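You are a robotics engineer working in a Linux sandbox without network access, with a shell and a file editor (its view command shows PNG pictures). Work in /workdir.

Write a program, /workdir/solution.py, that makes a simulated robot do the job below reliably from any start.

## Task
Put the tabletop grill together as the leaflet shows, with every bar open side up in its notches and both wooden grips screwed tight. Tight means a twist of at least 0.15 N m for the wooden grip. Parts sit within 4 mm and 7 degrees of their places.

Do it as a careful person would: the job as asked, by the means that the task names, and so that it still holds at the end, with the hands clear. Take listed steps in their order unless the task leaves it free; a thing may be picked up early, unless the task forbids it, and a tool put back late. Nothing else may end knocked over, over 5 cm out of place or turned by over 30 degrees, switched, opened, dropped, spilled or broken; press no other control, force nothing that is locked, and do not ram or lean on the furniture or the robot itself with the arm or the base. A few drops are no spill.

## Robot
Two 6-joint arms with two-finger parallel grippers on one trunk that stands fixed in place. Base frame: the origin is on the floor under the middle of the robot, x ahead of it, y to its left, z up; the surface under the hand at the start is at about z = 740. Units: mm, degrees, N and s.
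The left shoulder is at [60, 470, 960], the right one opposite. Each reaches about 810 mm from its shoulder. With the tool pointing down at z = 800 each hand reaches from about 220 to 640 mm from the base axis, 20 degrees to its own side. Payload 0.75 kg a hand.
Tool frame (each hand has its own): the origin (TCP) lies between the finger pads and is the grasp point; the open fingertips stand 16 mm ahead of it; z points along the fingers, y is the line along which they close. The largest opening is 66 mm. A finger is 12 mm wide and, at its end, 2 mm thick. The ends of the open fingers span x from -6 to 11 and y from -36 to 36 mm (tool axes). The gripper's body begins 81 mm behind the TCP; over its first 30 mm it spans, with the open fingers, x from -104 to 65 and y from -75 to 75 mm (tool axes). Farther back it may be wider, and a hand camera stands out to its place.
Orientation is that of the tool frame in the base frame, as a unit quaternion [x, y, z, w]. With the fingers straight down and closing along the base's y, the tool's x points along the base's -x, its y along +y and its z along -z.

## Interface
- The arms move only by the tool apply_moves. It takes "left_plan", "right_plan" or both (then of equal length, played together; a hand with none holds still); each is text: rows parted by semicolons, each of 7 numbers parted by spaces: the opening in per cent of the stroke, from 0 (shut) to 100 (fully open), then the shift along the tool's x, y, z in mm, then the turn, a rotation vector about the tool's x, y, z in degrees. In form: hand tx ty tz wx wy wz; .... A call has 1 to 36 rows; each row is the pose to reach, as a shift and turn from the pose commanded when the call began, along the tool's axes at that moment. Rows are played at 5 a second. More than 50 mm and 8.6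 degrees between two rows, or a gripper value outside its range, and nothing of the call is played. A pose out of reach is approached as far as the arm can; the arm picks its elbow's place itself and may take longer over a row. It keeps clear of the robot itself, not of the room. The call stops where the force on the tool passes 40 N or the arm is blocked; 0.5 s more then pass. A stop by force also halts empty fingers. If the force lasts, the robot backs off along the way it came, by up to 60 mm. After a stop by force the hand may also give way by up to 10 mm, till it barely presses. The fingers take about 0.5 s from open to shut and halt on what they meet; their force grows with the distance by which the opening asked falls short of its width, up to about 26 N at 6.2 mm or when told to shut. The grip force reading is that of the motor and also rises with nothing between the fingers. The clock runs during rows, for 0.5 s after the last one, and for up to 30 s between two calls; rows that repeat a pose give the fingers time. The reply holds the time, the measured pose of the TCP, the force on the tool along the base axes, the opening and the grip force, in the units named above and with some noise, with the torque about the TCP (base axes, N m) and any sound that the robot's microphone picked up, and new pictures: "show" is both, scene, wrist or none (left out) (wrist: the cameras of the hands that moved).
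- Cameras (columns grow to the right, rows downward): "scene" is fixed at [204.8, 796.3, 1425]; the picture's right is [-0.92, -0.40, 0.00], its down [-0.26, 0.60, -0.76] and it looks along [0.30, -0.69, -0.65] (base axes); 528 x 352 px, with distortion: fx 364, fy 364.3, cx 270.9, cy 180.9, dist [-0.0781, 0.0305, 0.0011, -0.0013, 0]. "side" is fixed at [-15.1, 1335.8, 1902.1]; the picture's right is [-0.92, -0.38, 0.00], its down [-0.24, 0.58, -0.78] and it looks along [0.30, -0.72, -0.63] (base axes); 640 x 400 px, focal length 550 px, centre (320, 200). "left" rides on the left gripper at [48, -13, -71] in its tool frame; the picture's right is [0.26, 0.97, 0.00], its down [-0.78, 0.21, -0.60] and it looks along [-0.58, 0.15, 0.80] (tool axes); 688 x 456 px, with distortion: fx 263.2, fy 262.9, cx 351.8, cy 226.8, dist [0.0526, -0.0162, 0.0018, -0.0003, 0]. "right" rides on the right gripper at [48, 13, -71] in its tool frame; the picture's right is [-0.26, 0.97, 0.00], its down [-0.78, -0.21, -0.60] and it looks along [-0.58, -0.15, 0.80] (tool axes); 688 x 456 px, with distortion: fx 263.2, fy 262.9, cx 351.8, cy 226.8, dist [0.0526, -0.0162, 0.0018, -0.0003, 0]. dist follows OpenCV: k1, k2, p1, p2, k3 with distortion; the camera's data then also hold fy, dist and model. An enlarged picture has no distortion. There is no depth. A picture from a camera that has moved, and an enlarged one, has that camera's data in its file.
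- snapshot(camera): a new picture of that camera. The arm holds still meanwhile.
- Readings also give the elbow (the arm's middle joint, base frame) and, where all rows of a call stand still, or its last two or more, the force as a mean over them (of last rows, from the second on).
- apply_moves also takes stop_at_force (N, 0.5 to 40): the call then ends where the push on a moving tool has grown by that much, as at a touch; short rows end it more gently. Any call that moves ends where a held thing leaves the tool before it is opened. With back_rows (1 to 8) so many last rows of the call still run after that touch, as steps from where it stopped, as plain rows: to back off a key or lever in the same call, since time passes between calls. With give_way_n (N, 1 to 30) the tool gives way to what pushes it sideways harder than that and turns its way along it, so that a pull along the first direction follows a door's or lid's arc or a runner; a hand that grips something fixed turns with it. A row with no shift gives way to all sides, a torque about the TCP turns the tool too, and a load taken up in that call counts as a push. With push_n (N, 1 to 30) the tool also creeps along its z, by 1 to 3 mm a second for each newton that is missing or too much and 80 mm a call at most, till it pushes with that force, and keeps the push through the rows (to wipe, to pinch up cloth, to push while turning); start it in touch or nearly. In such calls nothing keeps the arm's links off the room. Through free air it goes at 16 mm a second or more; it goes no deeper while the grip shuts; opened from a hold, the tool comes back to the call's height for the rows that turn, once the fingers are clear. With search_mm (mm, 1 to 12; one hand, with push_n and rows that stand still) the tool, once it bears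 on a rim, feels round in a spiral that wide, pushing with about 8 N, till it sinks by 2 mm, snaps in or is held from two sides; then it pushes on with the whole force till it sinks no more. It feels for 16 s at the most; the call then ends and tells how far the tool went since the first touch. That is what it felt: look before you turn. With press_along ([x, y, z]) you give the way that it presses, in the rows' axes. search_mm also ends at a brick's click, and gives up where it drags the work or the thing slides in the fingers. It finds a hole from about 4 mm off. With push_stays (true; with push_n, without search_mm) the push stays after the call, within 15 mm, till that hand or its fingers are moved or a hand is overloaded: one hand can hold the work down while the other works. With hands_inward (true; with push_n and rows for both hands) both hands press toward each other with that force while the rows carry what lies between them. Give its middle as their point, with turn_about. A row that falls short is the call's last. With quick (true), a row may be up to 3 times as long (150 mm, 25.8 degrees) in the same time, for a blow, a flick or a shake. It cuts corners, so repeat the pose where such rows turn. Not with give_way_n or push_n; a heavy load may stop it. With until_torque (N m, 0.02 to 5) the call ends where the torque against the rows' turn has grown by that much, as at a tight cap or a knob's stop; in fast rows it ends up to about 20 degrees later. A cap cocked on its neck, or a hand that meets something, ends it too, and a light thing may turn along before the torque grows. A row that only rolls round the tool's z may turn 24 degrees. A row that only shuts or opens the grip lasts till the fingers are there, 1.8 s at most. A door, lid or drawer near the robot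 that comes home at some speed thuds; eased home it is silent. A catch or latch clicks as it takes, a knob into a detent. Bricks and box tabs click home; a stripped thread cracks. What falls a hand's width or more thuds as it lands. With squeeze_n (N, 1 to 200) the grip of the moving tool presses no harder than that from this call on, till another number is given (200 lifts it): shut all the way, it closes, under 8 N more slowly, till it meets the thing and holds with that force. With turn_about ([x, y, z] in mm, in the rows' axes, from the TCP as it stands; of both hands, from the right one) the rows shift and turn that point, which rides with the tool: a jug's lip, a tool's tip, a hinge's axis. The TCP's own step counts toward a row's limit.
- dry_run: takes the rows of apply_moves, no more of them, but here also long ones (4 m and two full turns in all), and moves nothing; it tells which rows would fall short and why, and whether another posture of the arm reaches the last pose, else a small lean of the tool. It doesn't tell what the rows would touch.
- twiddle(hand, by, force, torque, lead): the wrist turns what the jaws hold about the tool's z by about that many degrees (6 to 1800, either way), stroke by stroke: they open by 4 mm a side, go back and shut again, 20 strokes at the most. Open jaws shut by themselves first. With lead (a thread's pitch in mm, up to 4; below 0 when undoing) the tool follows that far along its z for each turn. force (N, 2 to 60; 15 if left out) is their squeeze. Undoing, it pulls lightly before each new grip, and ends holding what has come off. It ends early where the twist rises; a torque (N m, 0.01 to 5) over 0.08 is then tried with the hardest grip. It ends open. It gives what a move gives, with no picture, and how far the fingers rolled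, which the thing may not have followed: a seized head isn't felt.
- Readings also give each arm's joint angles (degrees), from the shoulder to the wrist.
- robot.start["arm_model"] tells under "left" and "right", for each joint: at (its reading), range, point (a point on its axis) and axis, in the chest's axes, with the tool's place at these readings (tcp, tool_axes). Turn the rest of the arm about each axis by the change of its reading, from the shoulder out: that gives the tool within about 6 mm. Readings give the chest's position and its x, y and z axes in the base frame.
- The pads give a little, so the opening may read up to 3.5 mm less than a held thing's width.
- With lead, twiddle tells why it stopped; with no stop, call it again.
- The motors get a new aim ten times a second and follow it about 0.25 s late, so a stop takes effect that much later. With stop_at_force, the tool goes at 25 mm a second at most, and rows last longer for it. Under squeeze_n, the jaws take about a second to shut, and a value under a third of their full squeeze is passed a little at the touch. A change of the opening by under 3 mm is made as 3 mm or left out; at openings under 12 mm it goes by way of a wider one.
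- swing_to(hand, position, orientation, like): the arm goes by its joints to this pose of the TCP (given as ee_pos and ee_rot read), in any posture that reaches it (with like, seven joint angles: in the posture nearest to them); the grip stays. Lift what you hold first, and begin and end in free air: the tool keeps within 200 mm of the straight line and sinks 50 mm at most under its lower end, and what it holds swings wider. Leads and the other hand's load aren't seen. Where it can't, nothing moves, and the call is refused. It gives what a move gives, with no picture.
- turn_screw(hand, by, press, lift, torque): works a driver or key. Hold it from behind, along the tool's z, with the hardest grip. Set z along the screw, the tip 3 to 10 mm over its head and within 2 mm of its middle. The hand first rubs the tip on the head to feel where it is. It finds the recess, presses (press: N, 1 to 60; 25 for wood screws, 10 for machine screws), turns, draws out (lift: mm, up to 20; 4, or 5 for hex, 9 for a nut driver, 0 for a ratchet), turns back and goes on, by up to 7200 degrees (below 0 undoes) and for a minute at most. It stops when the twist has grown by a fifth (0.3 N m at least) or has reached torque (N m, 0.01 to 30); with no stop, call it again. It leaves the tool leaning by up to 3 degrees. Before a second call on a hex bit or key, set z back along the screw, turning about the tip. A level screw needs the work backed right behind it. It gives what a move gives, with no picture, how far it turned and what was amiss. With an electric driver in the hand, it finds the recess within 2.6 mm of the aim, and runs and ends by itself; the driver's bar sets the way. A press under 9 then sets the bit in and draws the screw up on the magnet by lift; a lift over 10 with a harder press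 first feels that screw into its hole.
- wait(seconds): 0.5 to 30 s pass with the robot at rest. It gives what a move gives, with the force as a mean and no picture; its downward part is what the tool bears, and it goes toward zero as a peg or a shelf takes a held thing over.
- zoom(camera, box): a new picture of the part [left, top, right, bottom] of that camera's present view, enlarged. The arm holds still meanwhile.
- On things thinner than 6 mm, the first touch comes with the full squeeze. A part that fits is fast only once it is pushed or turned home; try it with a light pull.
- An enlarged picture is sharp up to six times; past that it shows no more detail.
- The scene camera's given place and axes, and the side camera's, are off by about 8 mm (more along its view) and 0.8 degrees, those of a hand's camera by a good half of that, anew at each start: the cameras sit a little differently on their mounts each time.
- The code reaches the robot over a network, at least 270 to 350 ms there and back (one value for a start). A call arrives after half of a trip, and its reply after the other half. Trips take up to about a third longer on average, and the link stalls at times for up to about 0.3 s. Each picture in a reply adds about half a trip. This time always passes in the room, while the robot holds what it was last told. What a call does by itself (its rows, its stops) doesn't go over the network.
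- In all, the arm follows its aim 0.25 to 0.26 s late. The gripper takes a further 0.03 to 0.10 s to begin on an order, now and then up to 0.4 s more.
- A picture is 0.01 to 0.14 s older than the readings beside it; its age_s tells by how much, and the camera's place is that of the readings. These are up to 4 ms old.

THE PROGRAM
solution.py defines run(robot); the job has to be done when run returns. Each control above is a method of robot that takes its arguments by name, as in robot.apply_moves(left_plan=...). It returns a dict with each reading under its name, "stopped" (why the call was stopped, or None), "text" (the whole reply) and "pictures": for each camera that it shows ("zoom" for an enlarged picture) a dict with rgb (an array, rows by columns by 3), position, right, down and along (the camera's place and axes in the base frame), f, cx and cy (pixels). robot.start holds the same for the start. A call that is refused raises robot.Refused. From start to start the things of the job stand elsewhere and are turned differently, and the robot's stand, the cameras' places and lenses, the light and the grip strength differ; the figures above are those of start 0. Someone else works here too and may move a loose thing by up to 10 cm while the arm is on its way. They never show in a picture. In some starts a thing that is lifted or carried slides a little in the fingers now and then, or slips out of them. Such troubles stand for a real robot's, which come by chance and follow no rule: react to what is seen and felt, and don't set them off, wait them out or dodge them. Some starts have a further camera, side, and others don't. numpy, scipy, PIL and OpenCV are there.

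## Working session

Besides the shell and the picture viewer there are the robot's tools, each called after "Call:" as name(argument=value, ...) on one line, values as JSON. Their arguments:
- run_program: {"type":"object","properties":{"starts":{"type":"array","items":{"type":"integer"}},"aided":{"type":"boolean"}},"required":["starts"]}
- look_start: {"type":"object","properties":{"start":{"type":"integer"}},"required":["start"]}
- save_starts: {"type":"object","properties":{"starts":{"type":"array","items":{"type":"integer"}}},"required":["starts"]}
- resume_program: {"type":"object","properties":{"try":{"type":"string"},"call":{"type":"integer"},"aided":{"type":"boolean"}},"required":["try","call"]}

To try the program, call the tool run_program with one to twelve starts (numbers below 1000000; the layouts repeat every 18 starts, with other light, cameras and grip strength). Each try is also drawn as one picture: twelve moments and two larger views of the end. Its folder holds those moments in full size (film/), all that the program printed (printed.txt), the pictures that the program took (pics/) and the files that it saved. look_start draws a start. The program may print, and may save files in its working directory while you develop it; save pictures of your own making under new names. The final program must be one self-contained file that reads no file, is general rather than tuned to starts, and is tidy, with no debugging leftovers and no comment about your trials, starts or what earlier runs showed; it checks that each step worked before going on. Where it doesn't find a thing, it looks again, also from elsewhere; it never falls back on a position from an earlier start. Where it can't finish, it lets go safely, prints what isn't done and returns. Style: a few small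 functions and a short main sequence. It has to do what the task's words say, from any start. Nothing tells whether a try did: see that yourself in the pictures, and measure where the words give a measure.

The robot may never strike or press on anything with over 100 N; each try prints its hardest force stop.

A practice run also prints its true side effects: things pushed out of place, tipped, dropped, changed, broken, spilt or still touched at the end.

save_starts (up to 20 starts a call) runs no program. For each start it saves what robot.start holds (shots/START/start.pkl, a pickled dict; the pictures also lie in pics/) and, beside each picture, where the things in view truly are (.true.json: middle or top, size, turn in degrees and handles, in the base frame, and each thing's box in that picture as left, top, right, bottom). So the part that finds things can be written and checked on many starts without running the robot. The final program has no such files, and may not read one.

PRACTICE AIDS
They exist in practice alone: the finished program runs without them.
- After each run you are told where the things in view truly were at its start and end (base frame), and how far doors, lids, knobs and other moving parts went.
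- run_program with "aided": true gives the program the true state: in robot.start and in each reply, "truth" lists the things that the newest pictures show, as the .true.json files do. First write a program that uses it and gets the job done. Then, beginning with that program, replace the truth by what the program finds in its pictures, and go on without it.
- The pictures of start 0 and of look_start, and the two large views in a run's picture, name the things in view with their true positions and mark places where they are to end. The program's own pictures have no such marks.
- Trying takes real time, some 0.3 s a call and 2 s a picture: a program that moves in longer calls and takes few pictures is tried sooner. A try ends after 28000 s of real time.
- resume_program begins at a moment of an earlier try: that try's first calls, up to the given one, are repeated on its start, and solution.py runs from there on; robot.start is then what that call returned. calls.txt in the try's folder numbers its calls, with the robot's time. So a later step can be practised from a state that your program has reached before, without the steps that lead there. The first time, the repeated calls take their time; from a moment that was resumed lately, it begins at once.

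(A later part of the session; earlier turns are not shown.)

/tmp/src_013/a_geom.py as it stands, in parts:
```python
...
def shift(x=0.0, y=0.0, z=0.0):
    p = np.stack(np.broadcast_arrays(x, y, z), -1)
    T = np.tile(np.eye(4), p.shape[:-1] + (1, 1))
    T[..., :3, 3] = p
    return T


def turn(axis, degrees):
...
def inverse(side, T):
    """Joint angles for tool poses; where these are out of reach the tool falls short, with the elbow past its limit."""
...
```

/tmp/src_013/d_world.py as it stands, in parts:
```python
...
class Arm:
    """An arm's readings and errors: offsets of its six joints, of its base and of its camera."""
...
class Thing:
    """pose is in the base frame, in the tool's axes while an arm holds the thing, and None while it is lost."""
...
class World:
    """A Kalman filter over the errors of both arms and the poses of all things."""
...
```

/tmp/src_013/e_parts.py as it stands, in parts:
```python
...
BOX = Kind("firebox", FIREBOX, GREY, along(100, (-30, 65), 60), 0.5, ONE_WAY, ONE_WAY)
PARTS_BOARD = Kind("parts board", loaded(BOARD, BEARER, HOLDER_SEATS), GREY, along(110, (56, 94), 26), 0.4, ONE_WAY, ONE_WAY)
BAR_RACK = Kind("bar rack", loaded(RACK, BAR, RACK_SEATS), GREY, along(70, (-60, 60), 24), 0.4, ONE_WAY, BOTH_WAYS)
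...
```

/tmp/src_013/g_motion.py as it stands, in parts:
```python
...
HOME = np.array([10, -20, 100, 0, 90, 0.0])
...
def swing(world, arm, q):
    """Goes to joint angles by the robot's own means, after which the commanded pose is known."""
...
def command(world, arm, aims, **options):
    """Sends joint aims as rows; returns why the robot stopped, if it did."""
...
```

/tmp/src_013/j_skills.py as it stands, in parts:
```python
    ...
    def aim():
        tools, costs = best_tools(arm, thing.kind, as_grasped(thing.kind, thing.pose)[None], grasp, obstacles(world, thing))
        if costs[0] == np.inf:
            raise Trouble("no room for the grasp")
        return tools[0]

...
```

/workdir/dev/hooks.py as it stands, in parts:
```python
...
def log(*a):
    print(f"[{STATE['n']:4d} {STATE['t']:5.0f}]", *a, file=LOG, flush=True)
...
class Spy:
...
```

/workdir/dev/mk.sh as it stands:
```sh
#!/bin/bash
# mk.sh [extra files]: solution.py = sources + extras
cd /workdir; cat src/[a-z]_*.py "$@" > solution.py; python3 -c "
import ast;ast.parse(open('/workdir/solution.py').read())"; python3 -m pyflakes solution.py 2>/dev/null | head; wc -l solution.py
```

```bash
cd /workdir; cut -c13-200 runs/014_start11/log.txt | sed 's/  */ /g' | head -76
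```

```text
 base [53.03 55.25 29.05 -0. 94.5 3.03] [53.23 55.59 29.92 0.01 94.43 3.5 ]
 [0. 0. 0. 0. 0. 0.] q-base [ 0.19 0.48 0.64 0.01 -0.04 0.37] raw [ 0.17 0.45 0.65 0. -0. 0.37] F [-12.8, -17.1, -2.7]
 [0. 0. 0. 0. 0. 0.] q-base [ 0.18 0.55 0.53 0. -0.03 0.37] raw [ 0.17 0.55 0.55 0. -0. 0.37] F [-11.5, -14.9, -2.7]
 [0. 0. 0. 0. 0. 0.] q-base [ 0.17 0.56 0.53 0. -0.04 0.37] raw [ 0.17 0.55 0.55 0. -0. 0.37] F [-11.0, -14.8, -1.8]
 [-0. -1. -0. -0. -0. -0.] q-base [ 0.17 0.7 -0.44 0. 0.47 0.27] raw [ 0.17 0.65 -0.45 0. 0.5 0.27] F [5.2, 7.7, 2.2]
 [-0. -2. -0. -0. -0. -0.] q-base [-0. 0.69 -0.27 0.11 0.34 0.17] raw [-0.03 0.65 -0.25 0.1 0.4 0.17] F [9.2, 14.3, 1.2]
 [-0. -3. -0. -0. -0. -0.] q-base [-0.01 0.43 -0.25 0.11 0.3 0.17] raw [-0.03 0.45 -0.25 0.1 0.3 0.17] F [2.6, 4.6, -4.5]
 [-0. -2. -0. -0. -0. -0.] q-base [-0.01 0.22 0.35 0.01 -0.09 0.17] raw [-0.03 0.25 0.35 0. -0.1 0.17] F [4.4, 6.3, -1.5]
 [-0. -1. -0. -0. -0. -0.] q-base [ 0.01 0.18 0.29 -0.09 0.13 0.17] raw [-0.03 0.15 0.25 -0.1 0.1 0.17] F [2.2, 3.4, 1.5]
 [0. 0. 0. 0. 0. 0.] q-base [ 0.03 1.08 -0.64 -0.08 0.59 0.17] raw [-0.03 1.05 -0.65 -0.1 0.6 0.17] F [-12.3, -16.4, -2.7]
 [0. 1. 0. 0. 0. 0.] q-base [ 0.03 2.37 -1.13 -0.11 0.77 0.17] raw [ 0.07 2.35 -1.05 -0.1 0.9 0.17] F [-9.4, -13.5, -1.1]
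 [0. 0. 0. 0. 0. 0.] q-base [ 0.05 2.39 0.11 -0.11 0.12 0.17] raw [ 0.07 2.35 0.15 -0.1 0.2 0.17] F [4.6, 5.1, -1.5]
 [-0. -2. -0. -0. -0. -0.] q-base [ 0.04 1.13 -0.15 -0.11 0.31 0.17] raw [ 0.07 1.15 -0.15 -0.1 0.3 0.17] F [10.3, 12.1, 0.0]
 [0. 0. 0. 0. 0. 0.] q-base [ 0.01 1.04 0.86 -0.02 0.02 0.17] raw [ 0.07 1.05 0.85 0. -0. 0.17] F [-9.0, -11.8, -3.7]
 [-0. -2. -0. -0. -0. -0.] q-base [ 0.05 0.59 0.85 -0.01 -0.14 0.17] raw [ 0.07 0.55 0.85 0. -0.1 0.17] F [7.9, 10.8, -1.5]
 [0. 0. 0. 0. 0. 0.] q-base [ 0.02 0.58 1.93 -0.02 -0.85 0.17] raw [ 0.07 0.55 1.95 0. -0.8 0.17] F [-6.7, -8.2, -1.6]
 [0. 0. 0.3 0. 0. 0. ] q-base [ 0.04 0.55 1.56 -0.01 -0.29 0.17] raw [ 0.07 0.55 1.55 0. -0.3 0.17] F [-10.8, -13.3, -3.1]
 [0. 0. 0.6 0. 0. 0. ] q-base [ 0. 0.58 1.75 0.11 -0.43 0.17] raw [-0.03 0.55 1.75 0.1 -0.4 0.17] F [5.9, 9.0, 3.2]
 [0. 0. 0.9 0. 0. 0. ] q-base [ 0.01 0.58 1.8 0.11 -0.38 0.17] raw [-0.03 0.55 1.85 0.1 -0.3 0.17] F [-5.9, -7.4, -0.2]
 [0. 0. 1.2 0. 0. 0. ] q-base [-0.01 0.59 1.81 0.01 -0.38 0.17] raw [-0.03 0.55 1.85 0. -0.3 0.17] F [-8.9, -12.5, -0.9]
 [0. 0. 0.9 0. 0. 0. ] q-base [0. 1.19 0.12 0.01 0.73 0.17] raw [-0.03 1.15 0.15 0. 0.8 0.17] F [-12.3, -16.0, -2.5]
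 [0. 0. 0.6 0. 0. 0. ] q-base [-0.01 1.27 0.43 0.01 0.16 0.17] raw [-0.03 1.25 0.45 0. 0.2 0.17] F [4.8, 7.6, 2.5]
 [0. 0. 0.3 0. 0. 0. ] q-base [-0. 1.39 -0.83 0.01 1. 0.17] raw [-0.03 1.35 -0.85 0. 1. 0.17] F [-11.3, -16.3, -2.1]
 [0. 0. 0. 0. 0. 0.] q-base [ 0. 1.77 -0.74 0.01 0.6 0.17] raw [-0.03 1.75 -0.75 0. 0.6 0.17] F [6.0, 8.1, 2.4]
 [-0. -0. -0.3 -0. -0. -0. ] q-base [ 0.01 1.75 -1.76 0.01 1.18 0.17] raw [-0.03 1.75 -1.75 0. 1.2 0.17] F [-3.5, -4.1, 0.4]
 [-0. -0. -0.6 -0. -0. -0. ] q-base [ 0.02 1.78 -1.79 -0.02 1.02 0.17] raw [ 0.07 1.75 -1.75 0. 1.1 0.17] F [-3.2, -3.6, 1.1]
 [-0. -0. -0.9 -0. -0. -0. ] q-base [ 0.01 1.76 -2.27 -0.02 1.26 0.17] raw [ 0.07 1.75 -2.25 0. 1.3 0.17] F [-10.1, -12.3, -1.2]
 [0. 0. 0. 0. 0. 0.] q-base [ 0.02 1.81 0.67 -0.02 -0.25 0.17] raw [ 0.07 1.85 0.65 0. -0.3 0.17] F [4.1, 4.5, -1.5]
 [0.2 0. 0. 0.2 0.2 0.2] q-base [ 0.12 1.78 0.85 0.12 -0.22 0.17] raw [ 0.07 1.75 0.85 0.1 -0.2 0.17] F [-3.1, -4.1, -2.5]
 [0.4 0. 0. 0.4 0.4 0.4] q-base [0.29 1.77 0.47 0.21 0.11 0.37] raw [0.27 1.75 0.45 0.2 0.1 0.37] F [9.1, 12.0, 1.3]
 [0.6 0. 0. 0.6 0.6 0.6] q-base [ 0.4 1.78 -0.16 0.61 0.77 0.47] raw [ 0.37 1.75 -0.15 0.6 0.8 0.47] F [-3.4, -5.2, -1.1]
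 [0.4 0. 0. 0.4 0.4 0.4] q-base [0.43 1.75 0.66 0.59 0.21 0.57] raw [0.47 1.75 0.65 0.6 0.2 0.57] F [9.8, 13.8, 1.1]
 [0.2 0. 0. 0.2 0.2 0.2] q-base [ 0.27 1.73 -0.47 0.6 0.68 0.37] raw [ 0.27 1.75 -0.45 0.6 0.7 0.37] F [-9.9, -12.2, -2.7]
 [0. 0. 0. 0. 0. 0.] q-base [ 0.21 1.78 -0.3 0.11 0.31 0.17] raw [ 0.17 1.75 -0.25 0.1 0.4 0.17] F [-2.7, -3.9, -1.5]
 [-0.2 -0. -0. -0.2 -0.2 -0.2] q-base [-0.03 1.75 -0.95 0.1 0.71 -0.03] raw [-0.03 1.75 -0.95 0.1 0.7 -0.03] F [-11.1, -13.9, -1.8]
 [-0.4 -0. -0. -0.4 -0.4 -0.4] q-base [-0.23 1.78 -0.32 -0.4 0.02 -0.33] raw [-0.23 1.75 -0.35 -0.4 -0. -0.33] F [3.9, 4.7, 0.1]
 [0. 0. 0. 0. 0. 0.] q-base [ 0.01 1.74 0.26 -0.32 0.02 -0.13] raw [ 0.07 1.75 0.25 -0.3 -0. -0.13] F [1.8, 1.7, -0.8]
 base [32.15 15.5 99.08 -0. 64.22 2.15] [32.27 17.77 98.93 0.09 64.49 1.9 ]
 [0. 0. 0. 0. 0. 0.] q-base [ 0.11 2.19 -0. 0.08 0.17 -0.25] raw [ 0.15 2.2 0.02 0.1 0.18 -0.25] F [9.4, 6.5, -1.2]
 [0. 0. 0. 0. 0. 0.] q-base [ 0.08 2.16 0.04 0.11 0.17 -0.25] raw [ 0.05 2.1 0.02 0.1 0.18 -0.25] F [9.1, 6.2, -2.2]
 [0. 0. 0. 0. 0. 0.] q-base [ 0.07 2.12 0.04 0.11 0.18 -0.25] raw [ 0.05 2.1 0.02 0.1 0.18 -0.25] F [7.8, 5.4, -2.8]
 [-0. -1. -0. -0. -0. -0.] q-base [ 0.01 1.21 0.12 0.08 0.08 -0.25] raw [ 0.05 1.2 0.12 0.1 0.08 -0.25] F [8.7, 6.4, -2.6]
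 [-0. -2. -0. -0. -0. -0.] q-base [-0.04 0.54 0.12 0.21 0.06 -0.35] raw [-0.05 0.5 0.12 0.2 0.08 -0.35] F [3.2, 1.9, -5.0]
 [-0. -3. -0. -0. -0. -0.] q-base [-0.03 -0.73 0.11 0.01 0.09 -0.25] raw [-0.05 -0.7 0.12 0. 0.08 -0.25] F [7.2, 3.6, -3.5]
 [-0. -2. -0. -0. -0. -0.] q-base [ 0.01 -0.77 0.16 -0.07 -0.01 -0.15] raw [-0.05 -0.8 0.12 -0.1 -0.02 -0.15] F [6.3, 3.7, 1.4]
 [-0. -1. -0. -0. -0. -0.] q-base [ 0.01 -0.79 0.23 -0.07 -0.12 -0.15] raw [-0.05 -0.8 0.22 -0.1 -0.12 -0.15] F [1.1, 1.2, 4.1]
 [0. 0. 0. 0. 0. 0.] q-base [-0.02 0.13 0.26 -0.09 -0.11 -0.15] raw [-0.05 0.1 0.22 -0.1 -0.12 -0.15] F [0.4, 0.1, 4.1]
 [0. 1. 0. 0. 0. 0.] q-base [-0.01 1. 0.26 -0.08 -0.1 -0.15] raw [-0.05 1. 0.22 -0.1 -0.12 -0.15] F [0.8, 0.8, 4.1]
 [0. 0. 0. 0. 0. 0.] q-base [-0.01 1.03 0.29 -0.08 -0.05 -0.15] raw [-0.05 1. 0.32 -0.1 -0.02 -0.15] F [0.5, -0.6, -0.1]
 [-0. -2. -0. -0. -0. -0.] q-base [-0.07 0.21 0.28 -0.01 0.05 -0.15] raw [-0.05 0.2 0.32 0. 0.08 -0.15] F [5.7, 2.9, -3.6]
 [0. 0. 0. 0. 0. 0.] q-base [-0.03 -0.02 0.32 0.01 -0.01 -0.15] raw [-0.05 -0. 0.32 0. -0.02 -0.15] F [2.1, 0.4, 3.5]
 [-0. -2. -0. -0. -0. -0.] q-base [-0.04 0.02 0.3 0.01 0.16 -0.15] raw [-0.05 -0. 0.32 0. 0.18 -0.15] F [5.2, 2.5, -2.5]
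 [0. 0. 0. 0. 0. 0.] q-base [-0.03 0.04 0.33 0.01 0.07 -0.15] raw [-0.05 -0. 0.32 0. 0.08 -0.15] F [-2.5, -0.8, 3.2]
 [0. 0. 0.3 0. 0. 0. ] q-base [-0.05 0.39 0.32 0. 0.08 -0.15] raw [-0.05 0.4 0.32 0. 0.08 -0.15] F [-4.2, -3.8, 0.3]
 [0. 0. 0.6 0. 0. 0. ] q-base [-0.03 0.42 0.51 0.01 -0.04 -0.15] raw [-0.05 0.4 0.52 0. -0.02 -0.15] F [1.3, 1.1, 2.9]
 [0. 0. 0.9 0. 0. 0. ] q-base [-0.01 0.41 0.73 0.02 -0.02 -0.15] raw [-0.05 0.4 0.72 0. -0.02 -0.15] F [0.9, 1.7, 2.1]
 [0. 0. 1.2 0. 0. 0. ] q-base [-0.05 0.4 1.01 0. -0.02 -0.15] raw [-0.05 0.4 1.02 0. -0.02 -0.15] F [1.4, 1.4, 2.6]
 [0. 0. 0.9 0. 0. 0. ] q-base [-0.04 0.42 1.08 0.01 0.15 -0.15] raw [-0.05 0.4 1.12 0. 0.18 -0.15] F [-6.7, -4.0, 0.2]
 [0. 0. 0.6 0. 0. 0. ] q-base [-0.04 0.45 0.97 0. 0.26 -0.15] raw [-0.05 0.5 1.02 0. 0.28 -0.15] F [-8.0, -4.8, -0.6]
 [0. 0. 0.3 0. 0. 0. ] q-base [-0.03 0.47 0.87 0.01 -0.04 -0.15] raw [-0.05 0.5 0.92 0. -0.02 -0.15] F [-2.7, -1.2, 1.6]
 [0. 0. 0. 0. 0. 0.] q-base [-0.03 0.49 0.68 0.01 -0.04 -0.15] raw [-0.05 0.5 0.72 0. -0.02 -0.15] F [-7.9, -5.3, -1.0]
 [-0. -0. -0.3 -0. -0. -0. ] q-base [-0.02 0.5 0.43 0.01 -0.11 -0.15] raw [-0.05 0.5 0.42 0. -0.12 -0.15] F [-2.1, -1.9, 1.1]
 [-0. -0. -0.6 -0. -0. -0. ] q-base [-0.03 0.49 0.26 0.01 -0.09 -0.15] raw [-0.05 0.5 0.22 0. -0.12 -0.15] F [-6.5, -3.5, -1.3]
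 [-0. -0. -0.9 -0. -0. -0. ] q-base [-0. 0.5 -0.03 0.02 -0.06 -0.15] raw [-0.05 0.5 0.02 0. -0.02 -0.15] F [-5.4, -3.5, -0.9]
 [0. 0. 0. 0. 0. 0.] q-base [-0. 0.53 -0.08 0.02 -0.03 -0.15] raw [-0.05 0.5 -0.08 0. -0.02 -0.15] F [0.8, 1.0, 2.6]
 [0.2 0. 0. 0.2 0.2 0.2] q-base [ 0.21 0.52 0.19 -0.02 -0.05 0.15] raw [ 0.25 0.5 0.22 0. -0.02 0.15] F [0.4, 0.4, 2.3]
 [0.4 0. 0. 0.4 0.4 0.4] q-base [ 0.24 0.52 0.25 0.4 -0.01 0.15] raw [ 0.25 0.5 0.22 0.4 -0.02 0.15] F [2.1, 1.9, 1.1]
 [0.6 0. 0. 0.6 0.6 0.6] q-base [0.53 0.51 0.25 0.39 0.8 0.45] raw [0.55 0.5 0.22 0.4 0.78 0.45] F [-8.0, -5.2, -0.7]
 [0.4 0. 0. 0.4 0.4 0.4] q-base [0.54 0.53 0.22 0.4 0.81 0.45] raw [0.55 0.6 0.22 0.4 0.78 0.45] F [-2.2, 0.3, 1.1]
 [0.2 0. 0. 0.2 0.2 0.2] q-base [0.25 0.59 0.19 0.4 0.77 0.15] raw [0.25 0.6 0.22 0.4 0.78 0.15] F [-5.5, -3.0, 0.2]
 [0. 0. 0. 0. 0. 0.] q-base [0.21 0.58 0.16 0.08 0.14 0.15] raw [0.25 0.6 0.22 0.1 0.18 0.15] F [0.9, 0.7, 2.3]
 [-0.2 -0. -0. -0.2 -0.2 -0.2] q-base [-0.13 0.59 0.16 0.11 0.14 0.05] raw [-0.15 0.6 0.22 0.1 0.18 0.05] F [-4.2, -2.0, 1.3]
 [-0.4 -0. -0. -0.4 -0.4 -0.4] q-base [-0.16 0.57 0.2 -0.2 0.08 -0.25] raw [-0.15 0.6 0.22 -0.2 0.08 -0.25] F [-6.1, -3.2, 1.7]
 [0. 0. 0. 0. 0. 0.] q-base [-0.08 0.6 0.17 -0.21 -0.05 -0.15] raw [-0.05 0.6 0.22 -0.2 -0.02 -0.15] F [3.1, 1.0, 3.5]
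```

```bash
cd /workdir; cat > dev/x1.py <<'E'

def run(robot):
    robot = Spy(robot); arms = [Arm(name, robot.start) for name in ("left", "right")]
    world = World(robot, arms, [Thing(k) for k in (BOX, PARTS_BOARD, BAR_RACK)]); STATE["world"] = world
    a = arms[1]; out = []
    swing(world, arms[0], HOME)
    q0 = inverse(1, shift(410, -5, 900) @ turn("z", 50) @ turn("y", 180)); swing(world, a, q0); base = a.aim.copy(); E = np.eye(6)
    def series(tag, f, n=10):
        R = []
        for k in range(n): f(k); R.append(a.q - base)
        R = np.array(R); log(tag, "sd", R.std(0)); log("   elbow", R[:, 2]); log("   waist", R[:, 0]); log("   roll ", R[:, 5])
    series("zero", lambda k: command(world, a, [base]))
    for s in (.003, .02, .1): series(f"tiny {s}", lambda k: command(world, a, [base + E[0] * s * (k % 2)]))
    series("back", lambda k: command(world, a, [base - E[1] * 2, base]))
    series("back+rep", lambda k: command(world, a, [base - E[1] * 2] + [base] * 4))
    series("back+taper", lambda k: command(world, a, [base - E[1] * v for v in (2, 1, .5, .25, .12, .05, .02, 0)]))
    series("back slow", lambda k: command(world, a, [base - E[1] * 2, base], stop_at_force=40))
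    def sw(k): command(world, a, [base - E[1] * 2]); swing(world, a, q0)
    series("swing", sw)
    def grip(k): a.opening = 30 + 20 * (k % 2); command(world, a, [base])
    series("grip", grip)
E
dev/mk.sh dev/hooks.py dev/x1.py
```

```text
1445 solution.py
```

Call:
run_program(starts=[11,29])

```text
start 11: the program ran to its end; ended at 167 s after 112 calls; force stops 0; side effects: none; picture: runs/015_start11/film.png
truly, at the start (base frame, mm): grill firebox middle [397.0, 30.0, 787.0], turned -90.0 degrees; grill bar middle [323.0, 467.0, 761.0], turned -79.0 degrees; grill bar middle [329.0, 437.0, 761.0], turned -79.0 degrees; grill bar middle [335.0, 408.0, 761.0], turned -79.0 degrees; grill bar middle [340.0, 378.0, 761.0], turned -79.0 degrees; grill bar middle [346.0, 349.0, 761.0], turned -79.0 degrees; grill bar middle [352.0, 320.0, 761.0], turned -79.0 degrees; grill bar middle [358.0, 290.0, 761.0], turned -79.0 degrees; notched bearer middle [408.0, -204.0, 766.0], turned -2.0 degrees; notched bearer middle [407.0, -242.0, 766.0], turned -2.0 degrees; grease gutter middle [405.0, -284.0, 756.0], turned -2.0 degrees; coal pan middle [342.0, -360.0, 767.0], turned -2.0 degrees; grease cup middle [470.0, -361.0, 765.0], turned -92.0 degrees; wooden grip middle [528.0, -338.0, 773.0], turned -92.0 degrees; wooden grip middle [526.0, -388.0, 773.0], turned -92.0 degrees; grill bar board middle [340.0, 378.0, 751.0], turned -79.0 degrees
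truly, at the end (base frame, mm): grill firebox middle [397.0, 30.0, 787.0], turned -90.0 degrees; grill bar middle [323.0, 467.0, 761.0], turned -79.0 degrees; grill bar middle [329.0, 437.0, 761.0], turned -79.0 degrees; grill bar middle [335.0, 408.0, 761.0], turned -79.0 degrees; grill bar middle [340.0, 378.0, 761.0], turned -79.0 degrees; grill bar middle [346.0, 349.0, 761.0], turned -79.0 degrees; grill bar middle [352.0, 320.0, 761.0], turned -79.0 degrees; grill bar middle [358.0, 290.0, 761.0], turned -79.0 degrees; notched bearer middle [408.0, -204.0, 766.0], turned -2.0 degrees; notched bearer middle [407.0, -242.0, 766.0], turned -2.0 degrees; grease gutter middle [405.0, -284.0, 756.0], turned -2.0 degrees; coal pan middle [342.0, -360.0, 767.0], turned -2.0 degrees; grease cup middle [470.0, -361.0, 765.0], turned -92.0 degrees; wooden grip middle [528.0, -338.0, 773.0], turned -92.0 degrees; wooden grip middle [526.0, -388.0, 773.0], turned -92.0 degrees; grill parts board middle [405.0, -298.0, 750.0], turned -92.0 degrees

start 29: the program ran to its end; ended at 158 s after 112 calls; force stops 0; side effects: none; picture: runs/015_start29/film.png
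truly, at the start (base frame, mm): grill firebox middle [397.0, 30.0, 787.0], turned -90.0 degrees; grill bar middle [323.0, 467.0, 761.0], turned -79.0 degrees; grill bar middle [329.0, 437.0, 761.0], turned -79.0 degrees; grill bar middle [334.0, 408.0, 761.0], turned -79.0 degrees; grill bar middle [340.0, 379.0, 761.0], turned -79.0 degrees; grill bar middle [346.0, 349.0, 761.0], turned -79.0 degrees; grill bar middle [352.0, 320.0, 761.0], turned -79.0 degrees; grill bar middle [358.0, 290.0, 761.0], turned -79.0 degrees; notched bearer middle [408.0, -204.0, 766.0], turned -2.0 degrees; notched bearer middle [407.0, -242.0, 766.0], turned -2.0 degrees; grease gutter middle [405.0, -284.0, 756.0], turned -2.0 degrees; coal pan middle [342.0, -360.0, 767.0], turned -2.0 degrees; grease cup middle [471.0, -361.0, 765.0], turned -92.0 degrees; wooden grip middle [528.0, -338.0, 773.0], turned -92.0 degrees; wooden grip middle [527.0, -388.0, 773.0], turned -92.0 degrees; grill parts board middle [405.0, -298.0, 750.0], turned -92.0 degrees
truly, at the end (base frame, mm): grill firebox middle [397.0, 30.0, 787.0], turned -90.0 degrees; grill bar middle [323.0, 467.0, 761.0], turned -79.0 degrees; grill bar middle [329.0, 437.0, 761.0], turned -79.0 degrees; grill bar middle [334.0, 408.0, 761.0], turned -79.0 degrees; grill bar middle [340.0, 379.0, 761.0], turned -79.0 degrees; grill bar middle [346.0, 349.0, 761.0], turned -79.0 degrees; grill bar middle [352.0, 320.0, 761.0], turned -79.0 degrees; grill bar middle [358.0, 290.0, 761.0], turned -79.0 degrees; notched bearer middle [408.0, -204.0, 766.0], turned -2.0 degrees; notched bearer middle [407.0, -242.0, 766.0], turned -2.0 degrees; grease gutter middle [405.0, -284.0, 756.0], turned -2.0 degrees; coal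 pan middle [342.0, -360.0, 767.0], turned -2.0 degrees; grease cup middle [471.0, -361.0, 765.0], turned -92.0 degrees; wooden grip middle [528.0, -338.0, 773.0], turned -92.0 degrees; wooden grip middle [527.0, -388.0, 773.0], turned -92.0 degrees; grill parts board middle [405.0, -298.0, 750.0], turned -92.0 degrees
```

```bash
cd /workdir; for d in runs/015*; do ls -la --time-style=full-iso $d/solution.py $d/log.txt | cut -c30-; cut -c13-200 $d/log.txt | sed 's/  */ /g' | head -40; done
```

```text
1 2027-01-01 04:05:35.122378990 +0000 runs/015_start11/log.txt
5 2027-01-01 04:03:18.593984822 +0000 runs/015_start11/solution.py
 zero sd [0.02 0.06 0.09 0.01 0.02 0. ]
 elbow [0.64 0.53 0.53 0.46 0.46 0.42 0.42 0.37 0.35 0.35]
 waist [0.19 0.18 0.17 0.17 0.16 0.15 0.15 0.14 0.13 0.13]
 roll [0.37 0.37 0.37 0.37 0.37 0.37 0.37 0.37 0.37 0.37]
 tiny 0.003 sd [0.01 0.05 0.03 0.01 0.05 0. ]
 elbow [0.34 0.29 0.23 0.23 0.27 0.27 0.25 0.25 0.25 0.22]
 waist [0.12 0.12 0.11 0.1 0.11 0.1 0.1 0.1 0.1 0.1 ]
 roll [0.37 0.37 0.37 0.37 0.37 0.37 0.37 0.37 0.37 0.37]
 tiny 0.02 sd [0.01 0.02 0.01 0. 0.03 0. ]
 elbow [0.22 0.22 0.22 0.23 0.23 0.23 0.23 0.23 0.24 0.25]
 waist [0.12 0.12 0.12 0.11 0.11 0.11 0.11 0.11 0.1 0.1 ]
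 roll [0.37 0.37 0.37 0.37 0.37 0.37 0.37 0.37 0.37 0.37]
 tiny 0.1 sd [0.01 0.06 0.32 0.03 0.21 0.15]
 elbow [ 0.26 0.05 -0.04 -0.16 -0.46 -0.57 -0.65 -0.66 -0.65 -0.14]
 waist [0.09 0.07 0.07 0.07 0.08 0.08 0.08 0.07 0.07 0.08]
 roll [ 0.37 -0.03 -0.13 -0.13 -0.13 -0.13 -0.13 -0.13 -0.13 -0.13]
 back sd [0.03 0.13 0.58 0.07 0.35 0.05]
 elbow [ 0.64 -1.24 -0.14 -0.13 0.86 -0.24 0.05 0.54 0.44 0.42]
 waist [ 0.07 0.08 0.07 0. 0.02 0.01 0.01 -0. 0.01 0.03]
 roll [-0.13 -0.13 -0.13 -0.23 -0.23 -0.23 -0.23 -0.23 -0.23 -0.23]
 back+rep sd [0.01 0.12 0.94 0.05 0.51 0. ]
 elbow [ 0.11 0.44 1.35 -0.34 -1.36 -0.67 -0.33 1.5 0.32 1.65]
 waist [ 0.01 -0. 0.02 -0.01 -0. 0. -0.01 -0.03 -0. 0.02]
 roll [-0.23 -0.23 -0.23 -0.23 -0.23 -0.23 -0.23 -0.23 -0.23 -0.23]
 back+taper sd [0.02 0.1 0.43 0.05 0.27 0. ]
 elbow [ 0.91 0.15 1.14 0.15 0.54 0.38 0.45 0.11 -0.34 -0.12]
 waist [ 0.02 -0. 0.02 0.04 0.06 0.05 0.04 0.01 -0. 0.01]
 roll [-0.23 -0.23 -0.23 -0.23 -0.23 -0.23 -0.23 -0.23 -0.23 -0.23]
 back slow sd [0.01 0.18 0.58 0.06 0.4 0. ]
 elbow [1.64 1.68 1.13 1.67 2.04 1.44 2.32 0.32 0.66 1.83]
 waist [ 0.02 0.04 0.02 -0. 0.02 0.02 -0.01 0.02 0.02 0.03]
 roll [-0.23 -0.23 -0.23 -0.23 -0.23 -0.23 -0.23 -0.23 -0.23 -0.23]
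 swing sd [0.01 0.08 0.22 0.06 0.14 0. ]
 elbow [0.59 0.74 0.3 0.22 0.34 0.35 0.87 0.26 0.26 0.64]
 waist [-0.01 0.02 0. 0.02 0.04 0.02 0.03 0.02 0.01 0.03]
 roll [-0.23 -0.23 -0.23 -0.23 -0.23 -0.23 -0.23 -0.23 -0.23 -0.23]
 grip sd [0.01 0.05 0.19 0.05 0.18 0. ]
 elbow [0.92 0.36 0.33 0.37 0.34 0.41 0.34 0.34 0.34 0.13]
 waist [ 0. 0. 0.02 0. 0.02 -0. 0.01 -0. 0.01 -0.02]
 roll [-0.23 -0.23 -0.23 -0.23 -0.23 -0.23 -0.23 -0.23 -0.23 -0.23]
1 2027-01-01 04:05:31.366378853 +0000 runs/015_start29/log.txt
5 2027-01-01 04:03:19.513277737 +0000 runs/015_start29/solution.py
 zero sd [0.01 0.06 0.1 0. 0.03 0. ]
 elbow [0.43 0.36 0.32 0.25 0.26 0.22 0.12 0.13 0.12 0.13]
 waist [-0.05 -0.05 -0.04 -0.04 -0.04 -0.03 -0.03 -0.03 -0.02 -0.02]
 roll [0.27 0.27 0.27 0.27 0.27 0.27 0.27 0.27 0.27 0.27]
 tiny 0.003 sd [0.01 0.04 0.03 0. 0.01 0. ]
 elbow [0.13 0.09 0.04 0.03 0.03 0.03 0.04 0.01 0.02 0.02]
 waist [0.01 0. 0. 0.01 0.01 0.01 0.01 0.03 0.03 0.03]
 roll [0.27 0.27 0.27 0.27 0.27 0.27 0.27 0.27 0.27 0.27]
 tiny 0.02 sd [0.01 0.04 0.22 0.01 0.06 0. ]
 elbow [ 0.02 0.02 0.03 0.03 -0.03 -0.05 0.54 0.37 0.44 0.45]
 waist [0.03 0.03 0.04 0.04 0.04 0.04 0.05 0.03 0.03 0.05]
 roll [0.27 0.27 0.27 0.27 0.27 0.27 0.27 0.27 0.27 0.27]
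 tiny 0.1 sd [0.02 0.03 0.25 0.01 0.15 0. ]
 elbow [0.51 0.52 0.5 0.44 0.65 1.17 1.16 0.73 0.55 0.82]
 waist [0.05 0.05 0.06 0.06 0.08 0.08 0.08 0.08 0.09 0.11]
 roll [0.27 0.27 0.27 0.27 0.27 0.27 0.27 0.27 0.27 0.27]
 back sd [0.04 0.22 0.97 0.06 0.54 0.08]
 elbow [ 0.44 1.13 0.72 0.04 -1.81 -0.44 0.84 0.76 2.06 0.54]
 waist [ 0.08 0.1 0.07 0.06 0.02 0.01 0.02 0. -0.02 -0.05]
 roll [-0.03 -0.03 -0.13 -0.13 -0.23 -0.23 -0.23 -0.23 -0.23 -0.23]
 back+rep sd [0.02 0.06 0.54 0.04 0.25 0. ]
 elbow [-0.41 -0.09 0.08 0.13 -0.07 0.31 0.54 1.56 0.46 0.93]
 waist [-0.06 -0.05 -0.03 -0.04 -0.02 -0.03 -0.04 -0.02 0. -0.01]
 roll [-0.23 -0.23 -0.23 -0.23 -0.23 -0.23 -0.23 -0.23 -0.23 -0.23]
 back+taper sd [0.02 0.05 0.66 0.05 0.43 0.05]
 elbow [ 0.93 -0.06 1.23 1.95 -0.34 0.11 0.96 1.21 0.45 0.34]
 waist [-0.01 -0.03 -0.01 -0. 0.02 0.03 -0.01 0.01 -0.01 0.01]
 roll [-0.23 -0.23 -0.23 -0.23 -0.23 -0.23 -0.13 -0.13 -0.13 -0.13]
 back slow sd [0.02 0.07 0.48 0.07 0.26 0. ]
 elbow [ 0.43 -0.04 0.55 0.22 -0.2 0.69 -0.26 0.61 0.88 1.37]
 waist [0.01 0.04 0.03 0.04 0.05 0.07 0.05 0.07 0.06 0.06]
 roll [-0.13 -0.13 -0.13 -0.13 -0.13 -0.13 -0.13 -0.13 -0.13 -0.13]
 swing sd [0.03 0.24 0.51 0.06 0.35 0. ]
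 elbow [-0.54 1.33 0.77 0.93 1.06 0.55 0.84 0.02 0.6 0.51]
 waist [ 0.07 0.06 0.08 0.05 -0. -0.01 0.02 0.03 -0.01 0.02]
 roll [-0.13 -0.13 -0.13 -0.13 -0.13 -0.13 -0.13 -0.13 -0.13 -0.13]
 grip sd [0.01 0.24 0.8 0.06 0.55 0. ]
 elbow [ 0.52 -0.98 -0.98 -0.98 -0.99 0.62 -0.64 0.52 0.82 0.82]
 waist [ 0.02 -0. 0.01 0.03 0.04 0.02 0.04 0.04 0.02 0.02]
 roll [-0.13 -0.13 -0.13 -0.13 -0.13 -0.13 -0.13 -0.13 -0.13 -0.13]
```

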